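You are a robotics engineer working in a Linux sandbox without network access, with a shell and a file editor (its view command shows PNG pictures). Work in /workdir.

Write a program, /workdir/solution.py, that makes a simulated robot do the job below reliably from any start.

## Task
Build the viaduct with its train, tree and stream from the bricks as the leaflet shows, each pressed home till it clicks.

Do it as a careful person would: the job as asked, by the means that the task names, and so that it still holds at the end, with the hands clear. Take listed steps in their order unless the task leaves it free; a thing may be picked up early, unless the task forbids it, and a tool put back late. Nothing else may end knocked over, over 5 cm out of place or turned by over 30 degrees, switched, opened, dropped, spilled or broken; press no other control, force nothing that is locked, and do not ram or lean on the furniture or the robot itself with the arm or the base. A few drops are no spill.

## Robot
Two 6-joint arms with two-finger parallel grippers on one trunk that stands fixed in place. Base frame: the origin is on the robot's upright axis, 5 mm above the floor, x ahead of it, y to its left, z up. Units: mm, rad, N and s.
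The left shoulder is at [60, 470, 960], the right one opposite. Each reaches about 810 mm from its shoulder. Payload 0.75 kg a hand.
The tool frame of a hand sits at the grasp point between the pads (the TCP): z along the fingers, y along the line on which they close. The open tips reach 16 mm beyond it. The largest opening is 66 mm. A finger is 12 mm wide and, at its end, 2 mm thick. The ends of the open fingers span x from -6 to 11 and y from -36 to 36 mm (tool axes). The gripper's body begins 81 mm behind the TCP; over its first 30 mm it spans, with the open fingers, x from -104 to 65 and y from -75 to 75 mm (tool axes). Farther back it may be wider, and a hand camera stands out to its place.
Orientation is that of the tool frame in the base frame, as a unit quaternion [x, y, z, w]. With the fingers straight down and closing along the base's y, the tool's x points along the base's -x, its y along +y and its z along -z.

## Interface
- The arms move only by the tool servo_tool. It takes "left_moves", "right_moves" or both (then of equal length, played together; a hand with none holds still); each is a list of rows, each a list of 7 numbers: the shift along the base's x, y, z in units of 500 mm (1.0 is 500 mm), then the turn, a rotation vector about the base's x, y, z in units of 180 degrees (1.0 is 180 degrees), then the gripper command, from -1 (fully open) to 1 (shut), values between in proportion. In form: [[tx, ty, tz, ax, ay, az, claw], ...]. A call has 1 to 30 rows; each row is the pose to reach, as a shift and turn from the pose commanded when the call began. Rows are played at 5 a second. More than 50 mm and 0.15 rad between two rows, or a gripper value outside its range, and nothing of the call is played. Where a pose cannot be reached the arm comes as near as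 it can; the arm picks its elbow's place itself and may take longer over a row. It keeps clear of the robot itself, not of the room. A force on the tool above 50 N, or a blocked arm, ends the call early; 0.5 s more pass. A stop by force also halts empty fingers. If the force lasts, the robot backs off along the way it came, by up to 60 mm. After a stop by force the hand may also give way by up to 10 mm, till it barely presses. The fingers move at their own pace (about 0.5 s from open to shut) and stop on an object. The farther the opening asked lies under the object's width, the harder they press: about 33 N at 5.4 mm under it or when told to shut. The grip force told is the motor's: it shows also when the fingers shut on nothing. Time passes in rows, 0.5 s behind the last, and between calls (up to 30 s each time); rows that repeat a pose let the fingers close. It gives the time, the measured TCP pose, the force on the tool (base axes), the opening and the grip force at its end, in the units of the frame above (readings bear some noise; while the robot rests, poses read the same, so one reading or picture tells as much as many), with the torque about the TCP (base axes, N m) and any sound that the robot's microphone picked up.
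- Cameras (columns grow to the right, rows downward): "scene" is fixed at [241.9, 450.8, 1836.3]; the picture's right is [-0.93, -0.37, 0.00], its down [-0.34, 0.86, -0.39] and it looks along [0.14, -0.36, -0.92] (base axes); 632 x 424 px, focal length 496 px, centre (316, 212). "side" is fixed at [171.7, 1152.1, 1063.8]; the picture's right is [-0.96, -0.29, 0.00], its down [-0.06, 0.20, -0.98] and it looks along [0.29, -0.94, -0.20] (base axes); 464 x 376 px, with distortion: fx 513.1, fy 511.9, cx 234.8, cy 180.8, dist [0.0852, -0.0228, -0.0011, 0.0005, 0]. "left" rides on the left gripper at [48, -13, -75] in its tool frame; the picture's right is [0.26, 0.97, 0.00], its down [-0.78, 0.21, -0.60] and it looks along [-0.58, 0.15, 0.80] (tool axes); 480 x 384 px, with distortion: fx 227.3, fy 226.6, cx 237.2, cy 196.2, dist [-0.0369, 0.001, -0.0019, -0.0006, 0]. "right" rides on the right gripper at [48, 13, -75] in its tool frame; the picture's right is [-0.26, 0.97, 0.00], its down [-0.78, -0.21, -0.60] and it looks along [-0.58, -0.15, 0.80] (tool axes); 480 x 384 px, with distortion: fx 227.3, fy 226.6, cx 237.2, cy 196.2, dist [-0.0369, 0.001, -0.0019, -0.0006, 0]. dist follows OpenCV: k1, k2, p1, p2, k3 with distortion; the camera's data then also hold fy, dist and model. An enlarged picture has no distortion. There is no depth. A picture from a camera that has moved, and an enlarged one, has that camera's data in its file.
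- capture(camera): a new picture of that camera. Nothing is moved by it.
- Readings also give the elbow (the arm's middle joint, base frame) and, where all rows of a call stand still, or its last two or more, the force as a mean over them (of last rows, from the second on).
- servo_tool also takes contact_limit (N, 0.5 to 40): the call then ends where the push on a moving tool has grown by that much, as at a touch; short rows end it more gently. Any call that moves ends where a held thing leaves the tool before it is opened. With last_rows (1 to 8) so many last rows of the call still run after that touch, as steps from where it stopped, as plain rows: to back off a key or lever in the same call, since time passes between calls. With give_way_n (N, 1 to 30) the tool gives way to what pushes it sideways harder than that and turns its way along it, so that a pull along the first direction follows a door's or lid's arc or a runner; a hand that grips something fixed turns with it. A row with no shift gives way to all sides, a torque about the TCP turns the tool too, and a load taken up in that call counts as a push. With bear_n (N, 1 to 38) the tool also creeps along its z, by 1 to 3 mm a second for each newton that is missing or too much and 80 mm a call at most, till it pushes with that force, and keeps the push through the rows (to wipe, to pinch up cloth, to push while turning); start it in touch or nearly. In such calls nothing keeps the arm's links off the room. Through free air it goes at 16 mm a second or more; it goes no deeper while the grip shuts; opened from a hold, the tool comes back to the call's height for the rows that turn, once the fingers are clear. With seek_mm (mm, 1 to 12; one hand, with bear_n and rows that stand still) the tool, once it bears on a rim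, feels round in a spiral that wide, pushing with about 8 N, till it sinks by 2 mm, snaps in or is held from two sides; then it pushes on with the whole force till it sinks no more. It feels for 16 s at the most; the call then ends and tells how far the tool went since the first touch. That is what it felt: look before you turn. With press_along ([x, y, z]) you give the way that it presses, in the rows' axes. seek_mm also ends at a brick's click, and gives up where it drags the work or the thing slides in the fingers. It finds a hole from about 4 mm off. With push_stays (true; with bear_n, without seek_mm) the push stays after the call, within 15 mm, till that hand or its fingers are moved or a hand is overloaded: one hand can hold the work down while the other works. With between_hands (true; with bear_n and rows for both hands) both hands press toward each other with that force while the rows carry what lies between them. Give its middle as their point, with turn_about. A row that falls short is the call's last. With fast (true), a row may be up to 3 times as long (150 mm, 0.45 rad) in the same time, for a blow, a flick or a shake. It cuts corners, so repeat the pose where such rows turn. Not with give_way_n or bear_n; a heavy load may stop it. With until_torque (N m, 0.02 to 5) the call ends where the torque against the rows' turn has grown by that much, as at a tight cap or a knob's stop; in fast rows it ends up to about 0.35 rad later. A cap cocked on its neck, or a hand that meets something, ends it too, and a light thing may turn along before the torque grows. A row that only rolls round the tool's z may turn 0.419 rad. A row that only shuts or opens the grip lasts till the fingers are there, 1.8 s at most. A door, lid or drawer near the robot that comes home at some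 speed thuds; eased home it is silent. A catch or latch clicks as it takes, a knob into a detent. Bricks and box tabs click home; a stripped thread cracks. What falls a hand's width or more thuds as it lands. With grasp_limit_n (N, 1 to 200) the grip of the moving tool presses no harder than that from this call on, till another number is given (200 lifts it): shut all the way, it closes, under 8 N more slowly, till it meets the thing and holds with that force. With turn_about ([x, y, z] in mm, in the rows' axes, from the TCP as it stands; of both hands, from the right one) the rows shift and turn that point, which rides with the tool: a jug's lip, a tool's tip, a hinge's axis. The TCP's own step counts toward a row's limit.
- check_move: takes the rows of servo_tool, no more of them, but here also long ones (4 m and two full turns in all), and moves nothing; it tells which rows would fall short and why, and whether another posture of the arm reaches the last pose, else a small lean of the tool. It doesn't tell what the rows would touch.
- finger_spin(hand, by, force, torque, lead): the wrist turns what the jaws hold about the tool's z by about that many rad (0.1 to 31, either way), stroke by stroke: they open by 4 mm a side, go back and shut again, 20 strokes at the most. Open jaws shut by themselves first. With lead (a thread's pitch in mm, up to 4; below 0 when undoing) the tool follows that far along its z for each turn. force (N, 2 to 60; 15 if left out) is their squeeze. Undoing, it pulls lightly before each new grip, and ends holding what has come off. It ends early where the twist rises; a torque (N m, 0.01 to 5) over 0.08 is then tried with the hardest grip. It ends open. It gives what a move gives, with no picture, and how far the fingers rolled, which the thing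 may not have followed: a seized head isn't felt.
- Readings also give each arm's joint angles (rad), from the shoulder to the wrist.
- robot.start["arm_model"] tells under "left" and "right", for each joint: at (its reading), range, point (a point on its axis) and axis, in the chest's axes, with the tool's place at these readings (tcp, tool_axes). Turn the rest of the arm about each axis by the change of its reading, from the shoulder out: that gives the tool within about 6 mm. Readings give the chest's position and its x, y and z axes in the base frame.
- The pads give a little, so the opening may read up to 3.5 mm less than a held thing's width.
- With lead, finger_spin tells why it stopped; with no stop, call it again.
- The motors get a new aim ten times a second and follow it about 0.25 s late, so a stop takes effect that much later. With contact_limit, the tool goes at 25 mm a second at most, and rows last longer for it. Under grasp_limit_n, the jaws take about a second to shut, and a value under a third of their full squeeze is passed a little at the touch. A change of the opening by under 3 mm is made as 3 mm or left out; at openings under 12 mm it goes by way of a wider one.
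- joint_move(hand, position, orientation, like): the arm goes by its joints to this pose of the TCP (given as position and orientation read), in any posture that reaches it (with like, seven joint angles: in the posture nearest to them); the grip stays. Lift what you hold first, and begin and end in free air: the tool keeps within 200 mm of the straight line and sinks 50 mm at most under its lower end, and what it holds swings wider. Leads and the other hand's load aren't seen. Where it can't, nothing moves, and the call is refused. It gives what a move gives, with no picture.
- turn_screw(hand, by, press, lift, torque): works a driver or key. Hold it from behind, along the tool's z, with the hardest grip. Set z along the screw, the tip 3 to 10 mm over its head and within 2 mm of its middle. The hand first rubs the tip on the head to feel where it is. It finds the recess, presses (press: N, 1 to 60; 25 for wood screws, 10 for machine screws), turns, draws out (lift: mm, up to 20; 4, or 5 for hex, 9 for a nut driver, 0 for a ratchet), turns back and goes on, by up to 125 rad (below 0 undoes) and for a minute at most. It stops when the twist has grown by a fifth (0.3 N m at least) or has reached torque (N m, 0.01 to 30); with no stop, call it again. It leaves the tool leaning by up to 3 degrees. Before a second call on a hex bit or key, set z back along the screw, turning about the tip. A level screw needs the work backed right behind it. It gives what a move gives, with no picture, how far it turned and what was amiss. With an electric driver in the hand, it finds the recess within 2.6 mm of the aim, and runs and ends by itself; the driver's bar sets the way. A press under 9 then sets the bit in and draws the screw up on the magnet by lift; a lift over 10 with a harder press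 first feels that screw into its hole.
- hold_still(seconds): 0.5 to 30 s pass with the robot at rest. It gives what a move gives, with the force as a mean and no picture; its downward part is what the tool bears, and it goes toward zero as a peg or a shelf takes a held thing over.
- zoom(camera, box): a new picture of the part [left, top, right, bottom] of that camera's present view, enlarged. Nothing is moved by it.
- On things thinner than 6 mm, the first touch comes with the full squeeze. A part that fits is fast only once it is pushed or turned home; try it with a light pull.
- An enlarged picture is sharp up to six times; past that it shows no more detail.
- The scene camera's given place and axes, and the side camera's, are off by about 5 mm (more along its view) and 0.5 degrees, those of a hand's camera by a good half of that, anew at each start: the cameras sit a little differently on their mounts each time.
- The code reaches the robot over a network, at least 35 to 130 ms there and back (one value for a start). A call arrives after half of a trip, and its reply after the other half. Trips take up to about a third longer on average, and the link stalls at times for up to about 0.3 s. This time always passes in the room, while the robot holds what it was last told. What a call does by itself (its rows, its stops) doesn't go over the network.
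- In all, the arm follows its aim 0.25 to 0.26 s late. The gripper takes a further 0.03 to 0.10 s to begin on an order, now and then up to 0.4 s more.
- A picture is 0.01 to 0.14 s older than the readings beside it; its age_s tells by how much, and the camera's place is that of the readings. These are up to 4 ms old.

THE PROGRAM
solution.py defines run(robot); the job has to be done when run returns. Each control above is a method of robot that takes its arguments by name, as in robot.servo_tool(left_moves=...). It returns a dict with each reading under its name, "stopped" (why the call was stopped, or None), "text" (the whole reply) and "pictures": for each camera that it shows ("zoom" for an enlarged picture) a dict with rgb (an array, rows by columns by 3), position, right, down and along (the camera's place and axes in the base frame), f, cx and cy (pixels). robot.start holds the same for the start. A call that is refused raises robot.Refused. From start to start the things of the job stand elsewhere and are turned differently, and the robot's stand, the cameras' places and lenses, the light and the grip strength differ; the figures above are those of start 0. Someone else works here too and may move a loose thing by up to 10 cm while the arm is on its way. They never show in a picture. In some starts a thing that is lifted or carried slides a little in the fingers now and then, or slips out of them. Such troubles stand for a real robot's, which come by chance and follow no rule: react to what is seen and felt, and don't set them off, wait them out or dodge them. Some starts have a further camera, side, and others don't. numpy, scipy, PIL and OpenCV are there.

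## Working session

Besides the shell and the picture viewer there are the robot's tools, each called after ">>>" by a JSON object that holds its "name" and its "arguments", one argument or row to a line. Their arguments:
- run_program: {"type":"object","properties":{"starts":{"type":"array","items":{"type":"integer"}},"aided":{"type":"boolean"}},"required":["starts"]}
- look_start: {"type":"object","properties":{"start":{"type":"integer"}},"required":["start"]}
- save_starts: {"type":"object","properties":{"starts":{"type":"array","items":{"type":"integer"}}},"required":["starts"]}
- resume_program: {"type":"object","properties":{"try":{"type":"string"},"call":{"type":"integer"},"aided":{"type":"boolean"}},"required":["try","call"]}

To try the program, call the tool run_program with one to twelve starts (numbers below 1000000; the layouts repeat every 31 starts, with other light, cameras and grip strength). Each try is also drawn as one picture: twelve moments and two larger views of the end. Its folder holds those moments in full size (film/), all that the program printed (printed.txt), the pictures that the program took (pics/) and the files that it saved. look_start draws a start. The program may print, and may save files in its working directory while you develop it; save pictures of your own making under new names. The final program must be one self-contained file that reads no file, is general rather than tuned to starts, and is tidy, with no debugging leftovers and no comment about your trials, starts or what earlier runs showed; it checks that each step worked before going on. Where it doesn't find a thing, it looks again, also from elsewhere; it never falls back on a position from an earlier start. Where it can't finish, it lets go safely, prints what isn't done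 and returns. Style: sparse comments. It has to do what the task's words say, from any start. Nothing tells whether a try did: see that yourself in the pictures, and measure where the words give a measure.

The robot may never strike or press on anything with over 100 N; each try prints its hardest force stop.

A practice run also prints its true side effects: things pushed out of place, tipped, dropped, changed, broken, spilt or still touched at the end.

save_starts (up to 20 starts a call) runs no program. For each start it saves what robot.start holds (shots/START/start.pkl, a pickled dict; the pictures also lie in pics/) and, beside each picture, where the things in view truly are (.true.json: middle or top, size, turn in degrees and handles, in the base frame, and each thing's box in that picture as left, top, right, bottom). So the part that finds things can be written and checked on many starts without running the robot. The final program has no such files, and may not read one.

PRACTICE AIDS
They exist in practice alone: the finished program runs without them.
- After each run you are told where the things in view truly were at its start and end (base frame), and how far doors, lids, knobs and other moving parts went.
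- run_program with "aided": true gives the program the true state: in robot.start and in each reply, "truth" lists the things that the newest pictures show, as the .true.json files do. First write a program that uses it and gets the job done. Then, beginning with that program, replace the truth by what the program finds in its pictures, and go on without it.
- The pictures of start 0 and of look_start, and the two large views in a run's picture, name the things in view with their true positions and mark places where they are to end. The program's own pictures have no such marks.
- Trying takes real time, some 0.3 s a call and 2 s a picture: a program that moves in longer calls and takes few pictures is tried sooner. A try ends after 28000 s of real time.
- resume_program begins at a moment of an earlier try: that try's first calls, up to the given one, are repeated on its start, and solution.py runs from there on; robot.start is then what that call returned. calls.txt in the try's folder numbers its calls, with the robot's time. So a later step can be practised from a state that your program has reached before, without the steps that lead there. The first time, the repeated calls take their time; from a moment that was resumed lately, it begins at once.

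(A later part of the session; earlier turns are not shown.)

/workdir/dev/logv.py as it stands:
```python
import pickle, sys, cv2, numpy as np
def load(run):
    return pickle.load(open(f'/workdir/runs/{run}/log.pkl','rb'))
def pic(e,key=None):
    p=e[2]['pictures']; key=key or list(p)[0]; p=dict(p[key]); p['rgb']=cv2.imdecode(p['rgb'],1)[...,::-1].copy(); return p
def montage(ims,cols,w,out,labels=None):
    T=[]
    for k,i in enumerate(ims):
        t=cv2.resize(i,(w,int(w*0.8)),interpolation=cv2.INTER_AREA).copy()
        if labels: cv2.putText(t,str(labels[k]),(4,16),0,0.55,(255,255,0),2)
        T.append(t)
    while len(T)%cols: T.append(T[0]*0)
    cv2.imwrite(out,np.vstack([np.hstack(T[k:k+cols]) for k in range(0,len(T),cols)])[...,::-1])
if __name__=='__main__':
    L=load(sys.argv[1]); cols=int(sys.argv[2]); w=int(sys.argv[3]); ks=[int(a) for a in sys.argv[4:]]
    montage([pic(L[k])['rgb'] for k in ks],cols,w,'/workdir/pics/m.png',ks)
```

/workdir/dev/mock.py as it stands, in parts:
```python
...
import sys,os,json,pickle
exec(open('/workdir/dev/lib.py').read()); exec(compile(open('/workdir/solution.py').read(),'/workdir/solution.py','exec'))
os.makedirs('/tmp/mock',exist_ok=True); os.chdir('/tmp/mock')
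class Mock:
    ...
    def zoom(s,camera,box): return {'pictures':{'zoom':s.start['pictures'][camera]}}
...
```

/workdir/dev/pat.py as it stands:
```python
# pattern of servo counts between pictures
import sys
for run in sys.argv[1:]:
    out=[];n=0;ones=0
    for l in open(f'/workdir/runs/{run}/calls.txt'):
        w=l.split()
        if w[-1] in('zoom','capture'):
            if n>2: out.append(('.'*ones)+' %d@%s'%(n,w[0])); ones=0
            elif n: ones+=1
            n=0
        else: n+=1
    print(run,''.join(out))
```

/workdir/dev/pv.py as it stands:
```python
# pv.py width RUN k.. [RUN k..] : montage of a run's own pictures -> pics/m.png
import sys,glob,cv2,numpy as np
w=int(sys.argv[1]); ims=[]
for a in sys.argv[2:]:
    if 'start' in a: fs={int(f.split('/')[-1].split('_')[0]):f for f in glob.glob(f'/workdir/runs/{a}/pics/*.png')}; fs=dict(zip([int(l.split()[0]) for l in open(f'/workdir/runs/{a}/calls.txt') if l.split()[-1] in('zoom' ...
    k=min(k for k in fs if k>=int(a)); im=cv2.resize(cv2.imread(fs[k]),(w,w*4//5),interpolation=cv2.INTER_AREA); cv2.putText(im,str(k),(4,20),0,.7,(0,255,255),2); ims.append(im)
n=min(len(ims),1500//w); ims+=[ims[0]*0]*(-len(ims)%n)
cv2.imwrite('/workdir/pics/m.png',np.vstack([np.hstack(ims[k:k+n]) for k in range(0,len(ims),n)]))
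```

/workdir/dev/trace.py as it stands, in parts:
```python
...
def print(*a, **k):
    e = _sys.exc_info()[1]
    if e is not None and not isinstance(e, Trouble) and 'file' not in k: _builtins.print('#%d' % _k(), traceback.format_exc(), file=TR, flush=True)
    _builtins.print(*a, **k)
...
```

View /workdir/pics/m.png

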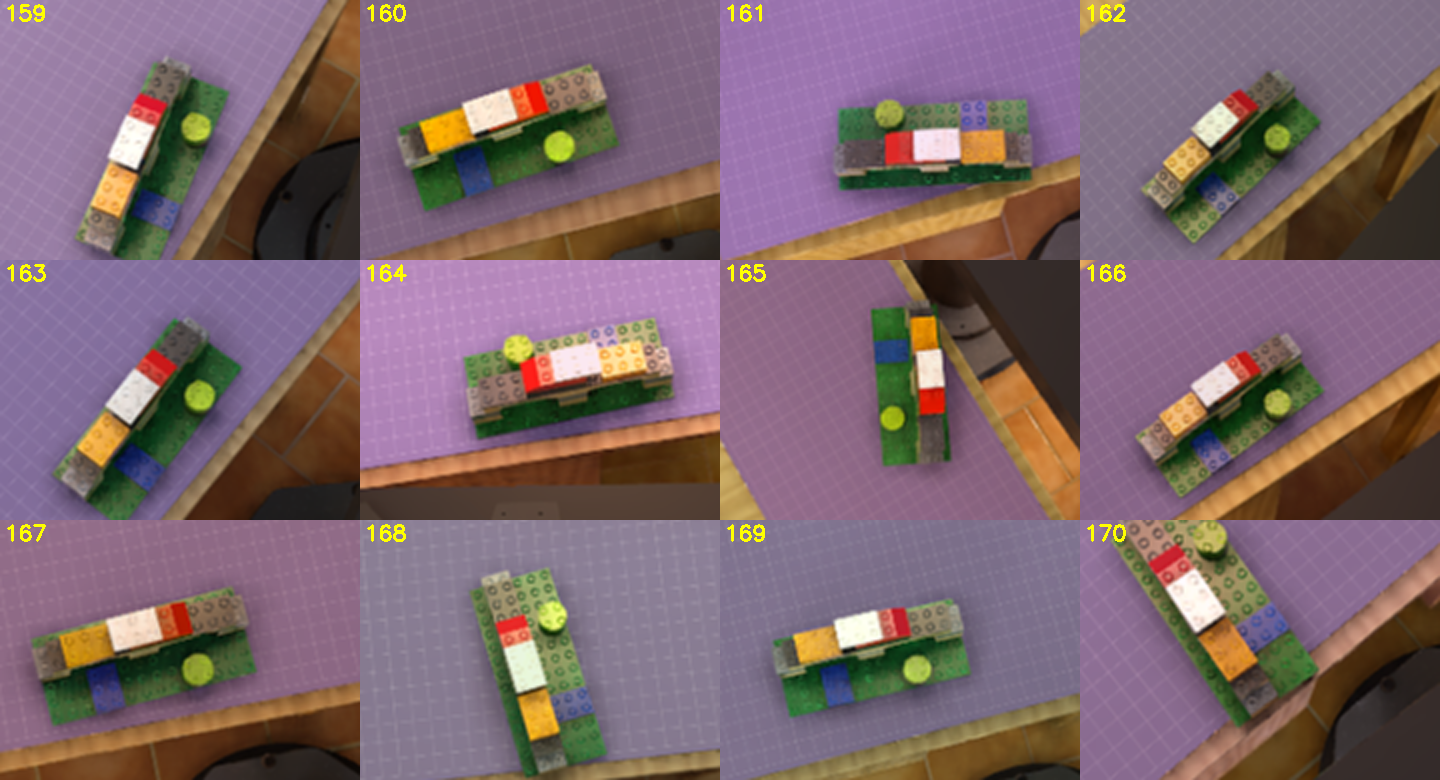

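```bash
cd /workdir && f=$(ls shots/3/pics/*scene*.true.json | head -1); head -c 700 $f | tr -d ' \n'; echo; python3 - <<'E'
import sys,glob
sys.path.insert(0,'/workdir/dev')
from logv import *
n=0
for r in sorted(glob.glob('/workdir/runs/033_*'))[:6]:
    for e in load(r.split('/')[-1]):
        if e[0]=='zoom':
            t=e[2].get('text','')
            if 'heard' in t or 'click' in t: n+=1
print(n, repr(t)[:300])
E
cat dev/spy.py | head -30
```

```text
{"time_s":0.0,"things":[{"name":"greenbaseplate","centre":[369.0,164.0,750.0],"size":[224.0,96.0,11.0],"yaw":-90.0,"tilt":0,"foot_top_z":[745.0,755.0],"box":[239,227,327,309]},{"name":"beigetwo-by-twobrick","centre":[483.0,264.0,756.0],"size":[32.0,32.0,23.0],"yaw":83.0,"tilt":0,"foot_top_z":[745.0,768.0],"box":[205,237,221,254]},{"name":"beigetwo-by-twobrick","centre":[318.0,3.0,756.0],"size":[32.0,32.0,23.0],"yaw":-42.0,"tilt":0,"foot_top_z":[745.0,768.0],"box":[338,244,354,261]},{"name":"beigetwo-by-twobrick","centre":[559.0,-224.0,756.0],"size":[32.0,32.0,23.0],"yaw":138.0,"tilt":0,"foot_top_z":[7
0 '1.43 times; it has an f, cx and cy of its own'
import pickle, time
np.set_printoptions(suppress=True, linewidth=200, precision=2)
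class Spy:
    def __init__(s, robot):
        s.robot = robot; s.start = robot.start; s.Refused = robot.Refused; s.log = [('start', {}, s.pack(robot.start), 0)]
    def pack(s, r):
        r = dict(r); r['pictures'] = {k: {**p, 'rgb': cv2.imencode('.jpg', p['rgb'][..., ::-1], [cv2.IMWRITE_JPEG_QUALITY, 95, cv2.IMWRITE_JPEG_SAMPLING_FACTOR, cv2.IMWRITE_JPEG_SAMPLING_FACTOR_444])[1]} for k, p in r.get('pictures', {}).items()}
        return r
    def __getattr__(s, name):
        def call(**kw):
            t = time.time(); r = getattr(s.robot, name)(**kw); s.log.append((name, kw, s.pack(r), time.time() - t)); return r
        return call
    def save(s): pickle.dump(s.log, open('log.pkl', 'wb'))
    def peek(s, P, k=6, cam='side'):
        v = View(s.start['pictures'][cam]); u = v.pixels(carry(inv(v.T), np.array(P, float))); h = v.size / k / 2
        try: return s.zoom(camera=cam, box=[int(a) for a in np.r_[u - h, u + h]])
        except s.Refused as e: print('peek', e)
```

```bash
cd /workdir && grep -n -B6 -A3 'pop' runs/033_start139/trace.txt | cut -c1-110; python3 dev/pv.py 480 044_start161 266 268 301 686 709 735
```

```text
78-#160   press 18.8 5
79-#163   gap 0.6/0.0 sh 1.04
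80-#163 == ('grey brick', 13) t=221 real=379
81-#166   sight grey brick [ 0.3 -0.  -0. ] hand [-0.5 -0.2 -0.7]
82-#166 lift right:relay grey brick cost 7.2 [ 522. -166.] 16 lean -0 -> [312. -14. 739.]
83-#167   reach [ 0.6 -0.7  1.4]
84:#168   ! pop None
85-#174 == ('grey brick', 13) t=250 real=413
86-#177   sight grey brick [-0.5  0.3 -0.2] hand [ 0.2  0.2 -0.2]
87-#177 lift left:place grey brick cost 0.8 [312. -14.] 90 lean -0 -> [473. 204. 765.]
```

View /workdir/pics/m.png

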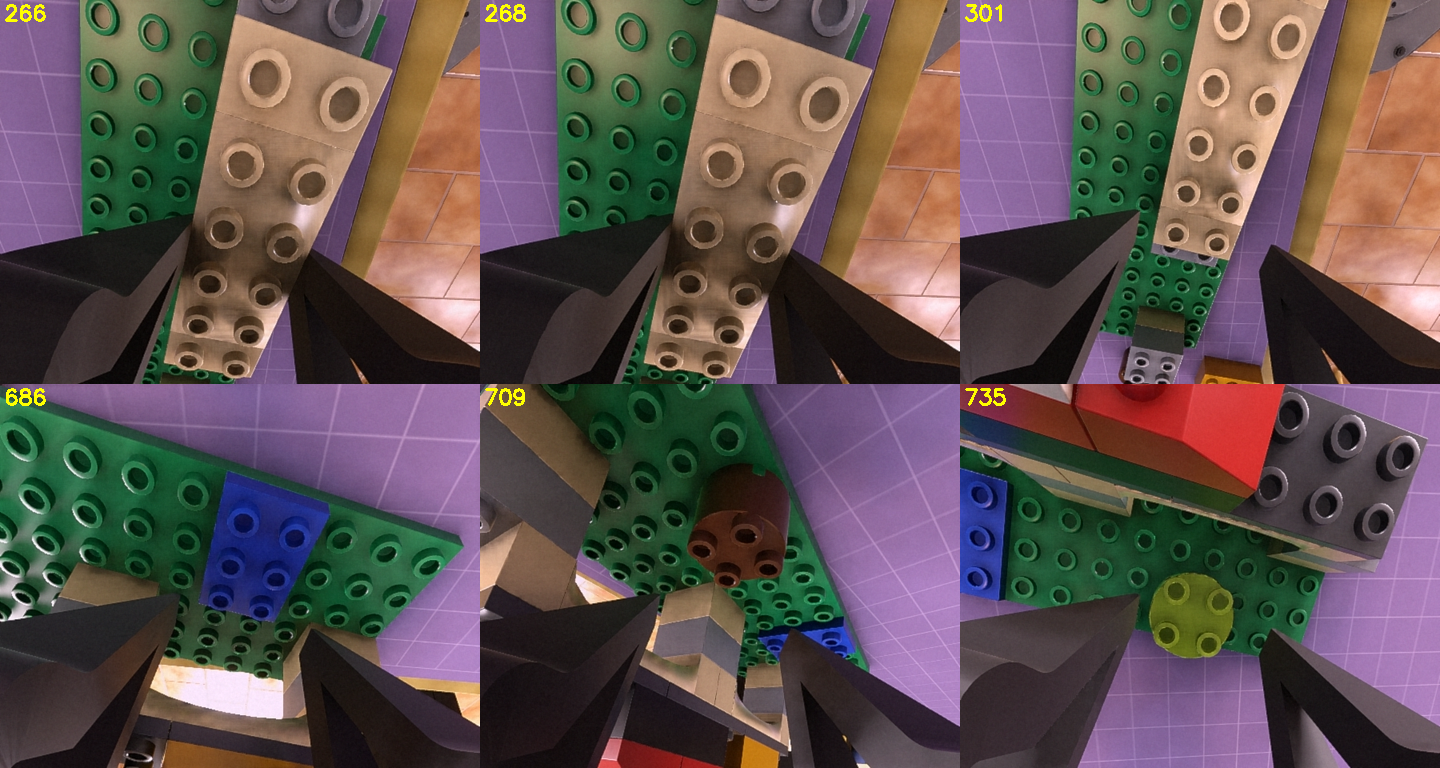

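```bash
cd /workdir && ls runs/044_start161/pics | tail -1 && cat > solution.py <<'E'
def run(robot):
    for x, y in ((223, 180), (275, 206), (125, 100)):
        robot.zoom(camera='left', box=[x - 40, y - 32, x + 40, y + 32])
E
```

```text
826_zoom.png
```

>>> {"name": "resume_program", "arguments": {
  "try": "044_start161",
  "call": 709
}}

```text
start 161: the program ran to its end; ended at 852 s after 3 calls; force stops 0; side effects: none; picture: runs/045_start161/film.png
truly, at the start (base frame, mm): green base plate middle [395.0, 207.0, 747.0], turned 72.0 degrees; beige two-by-two brick middle [602.0, 364.0, 753.0], turned -157.0 degrees; beige two-by-two brick middle [376.0, 30.0, 753.0], turned -11.0 degrees; beige two-by-two brick middle [555.0, -153.0, 753.0], turned 74.0 degrees; grey two-by-two brick middle [618.0, 98.0, 753.0], turned 53.0 degrees; grey two-by-two brick middle [439.0, -14.0, 753.0], turned -88.0 degrees; grey two-by-two brick middle [558.0, 136.0, 753.0], turned 172.0 degrees; beige two-by-six arch brick middle [372.0, -101.0, 753.0], turned -95.0 degrees; beige two-by-six arch brick middle [307.0, 28.0, 753.0], turned 88.0 degrees; dark grey two-by-four building plate middle [495.0, 426.0, 747.0], turned 86.0 degrees; dark grey two-by-four building plate middle [432.0, 432.0, 747.0], turned -99.0 degrees; dark grey two-by-four building plate middle [562.0, 436.0, 747.0], turned -17.0 degrees; black two-by-four brick middle [555.0, -79.0, 753.0], turned 105.0 degrees; yellow two-by-three brick middle [355.0, 377.0, 753.0], turned -19.0 degrees; red two-by-two brick middle [445.0, -90.0, 753.0], turned -14.0 degrees; red two-by-two sloped brick middle [612.0, 309.0, 753.0], turned 91.0 degrees
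truly, at the end (base frame, mm): green base plate middle [372.0, 228.0, 747.0], turned 70.0 degrees; beige two-by-two brick middle [357.0, 234.0, 760.0], turned -20.0 degrees; beige two-by-two brick middle [324.0, 143.0, 760.0], turned 70.0 degrees; beige two-by-two brick middle [390.0, 324.0, 760.0], turned -110.0 degrees; grey two-by-two brick middle [390.0, 324.0, 779.0], turned 160.0 degrees; grey two-by-two brick middle [357.0, 234.0, 779.0], turned 70.0 degrees; grey two-by-two brick middle [324.0, 143.0, 779.0], turned 70.0 degrees; beige two-by-six arch brick middle [373.0, 279.0, 798.0], turned -110.0 degrees; beige two-by-six arch brick middle [340.0, 188.0, 798.0], turned 70.0 degrees; dark grey two-by-four building plate middle [379.0, 294.0, 811.0], turned 70.0 degrees; dark grey two-by-four building plate middle [335.0, 173.0, 811.0], turned -110.0 degrees; dark grey two-by-four building plate middle [357.0, 234.0, 811.0], turned 70.0 degrees; black two-by-four brick middle [362.0, 249.0, 824.0], turned 70.0 degrees; yellow two-by-three brick middle [338.0, 181.0, 824.0], turned 70.0 degrees; red two-by-two brick middle [357.0, 233.0, 843.0], turned -110.0 degrees; red two-by-two sloped brick middle [368.0, 264.0, 843.0], turned 70.0 degrees
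```

```bash
cd /workdir && cp /tmp/final_044.py solution.py && python3 - <<'E'
import cv2,glob,numpy as np
ims=[cv2.resize(cv2.imread(f),(480,384),interpolation=cv2.INTER_AREA) for f in sorted(glob.glob('/workdir/runs/045_start161/pics/*zoom*.png'))[-3:]]
cv2.imwrite('/workdir/pics/m.png',np.hstack(ims))
E
```

```text
(no output)
```

View /workdir/pics/m.png

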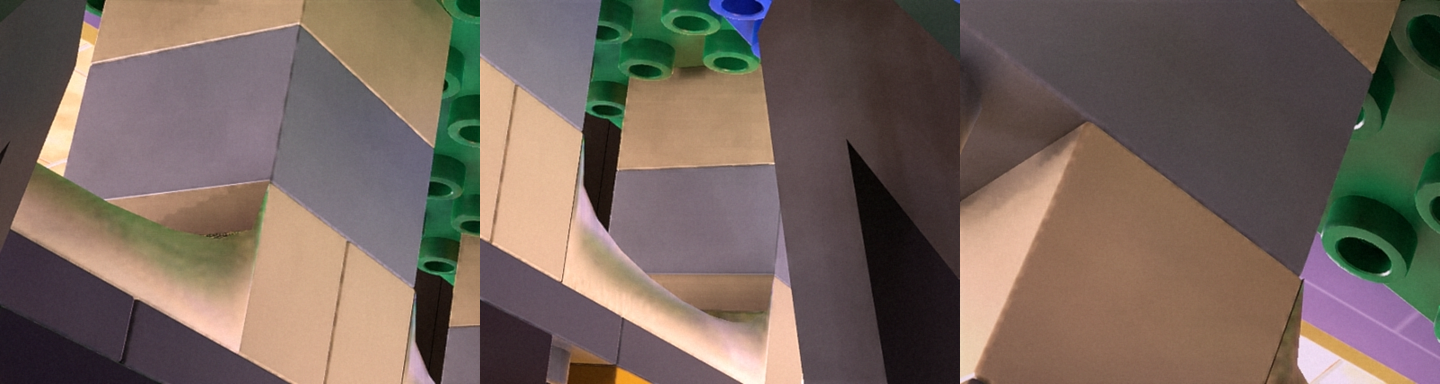

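```bash
cd /workdir; for s in 160 163 168; do echo -n "$s: "; grep capture runs/044_start$s/calls.txt | awk '{printf "%s ", $1}'; echo; done; a=$(grep capture runs/044_start160/calls.txt | sed -n 2p | cut -d' ' -f1); b=$(grep capture runs/044_start163/calls.txt | tail -1 | cut -d' ' -f1); c=$(grep capture runs/044_start168/calls.txt | tail -1 | cut -d' ' -f1); python3 dev/pat.py 044_start160 044_start163 044_start168 | cut -c1-620
```

```text
160: 5 200 
163: 5 32 306 
168: 5 38 61 434 
044_start160  4@5... 5@36... 7@50. 10@64 4@69... 7@83. 5@92...... 6@112. 5@121... 3@131. 4@138... 3@148. 5@157................. 8@200. 5@222... 3@232. 4@240.......... 3@264. 10@278 4@283..... 3@297. 4@304... 3@314. 4@322... 3@332. 4@339... 3@349. 5@357....... 5@378.. 10@394 4@399..... 5@416. 10@430 4@435....... 5@456. 4@463...... 5@482. 6@492 9@502 4@507.... 3@519. 4@526.......... 6@553 5@559. 5@567... 7@581. 5@590... 3@600
044_start163  4@5... 3@32. 4@51.... 7@67. 4@75...... 7@95. 4@102..... 7@120. 4@128... 3@138. 4@145... 3@155. 4@162.... 3@174. 4@181... 3@191. 4@198..... 3@212. 5@221... 3@231. 4@238.... 3@250. 12@265 4@270..... 3@284. 4@292... 3@302 3@306.. 4@328..... 3@342. 4@349... 3@359. 10@373 4@378..... 3@392. 4@399... 3@409. 5@418. 4@425........... 6@454 5@460. 4@467........ 3@487. 5@496 5@502....... 3@520
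044_start168  4@5... 7@38. 7@61. 4@81... 3@91. 4@99... 7@113. 9@125 4@130... 3@140. 5@149... 3@159. 4@167.... 3@179. 11@193 4@198............ 3@226. 4@234.... 3@246. 5@255.... 3@267. 4@274........ 5@297. 4@304... 3@314. 5@322..... 3@336. 5@344..... 5@361. 4@369.... 3@381. 4@388..... 3@402. 5@411....... 8@434. 4@454.......... 5@481. 5@490... 3@500. 9@513 5@519......... 6@544 5@550. 9@563 4@568........ 7@592. 10@606 4@611........ 3@631
```

```bash
cd /workdir && python3 dev/pv.py 300 044_start160 157 163 175 191 222 044_start163 296 298 302 320 328 044_start168 411 415 419 425 454
```

```text
(no output)
```

View /workdir/pics/m.png

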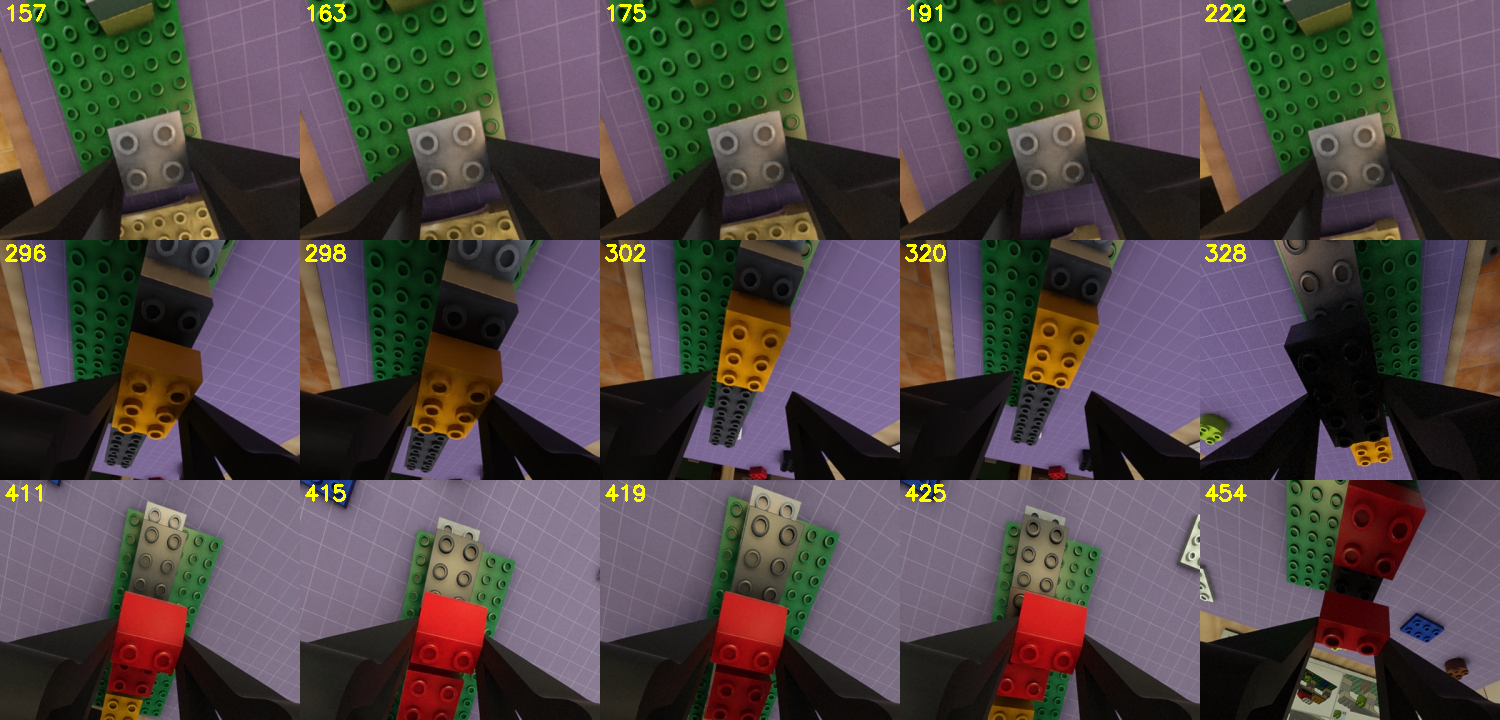

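```bash
cd /workdir && cat src/*.py | cmp - solution.py && cmp solution.py /tmp/final_044.py && python3 -m py_compile solution.py && echo "final ok, $(wc -l < solution.py) lines"; grep -nE "open\(|pickle|truth|imwrite|imread|/workdir|sleep" solution.py; grep -n "print(" solution.py | cut -c1-90
```

```text
final ok, 1950 lines
1645:                print(f"While {what}: {trouble}. Looking again.")
1945:        print(f"Not finished: {trouble}. Still to add: {', '.join(entry[0] for entry 
1950:        print(f"{builder.unclicked()} of the pieces in the model gave no click, howev
```

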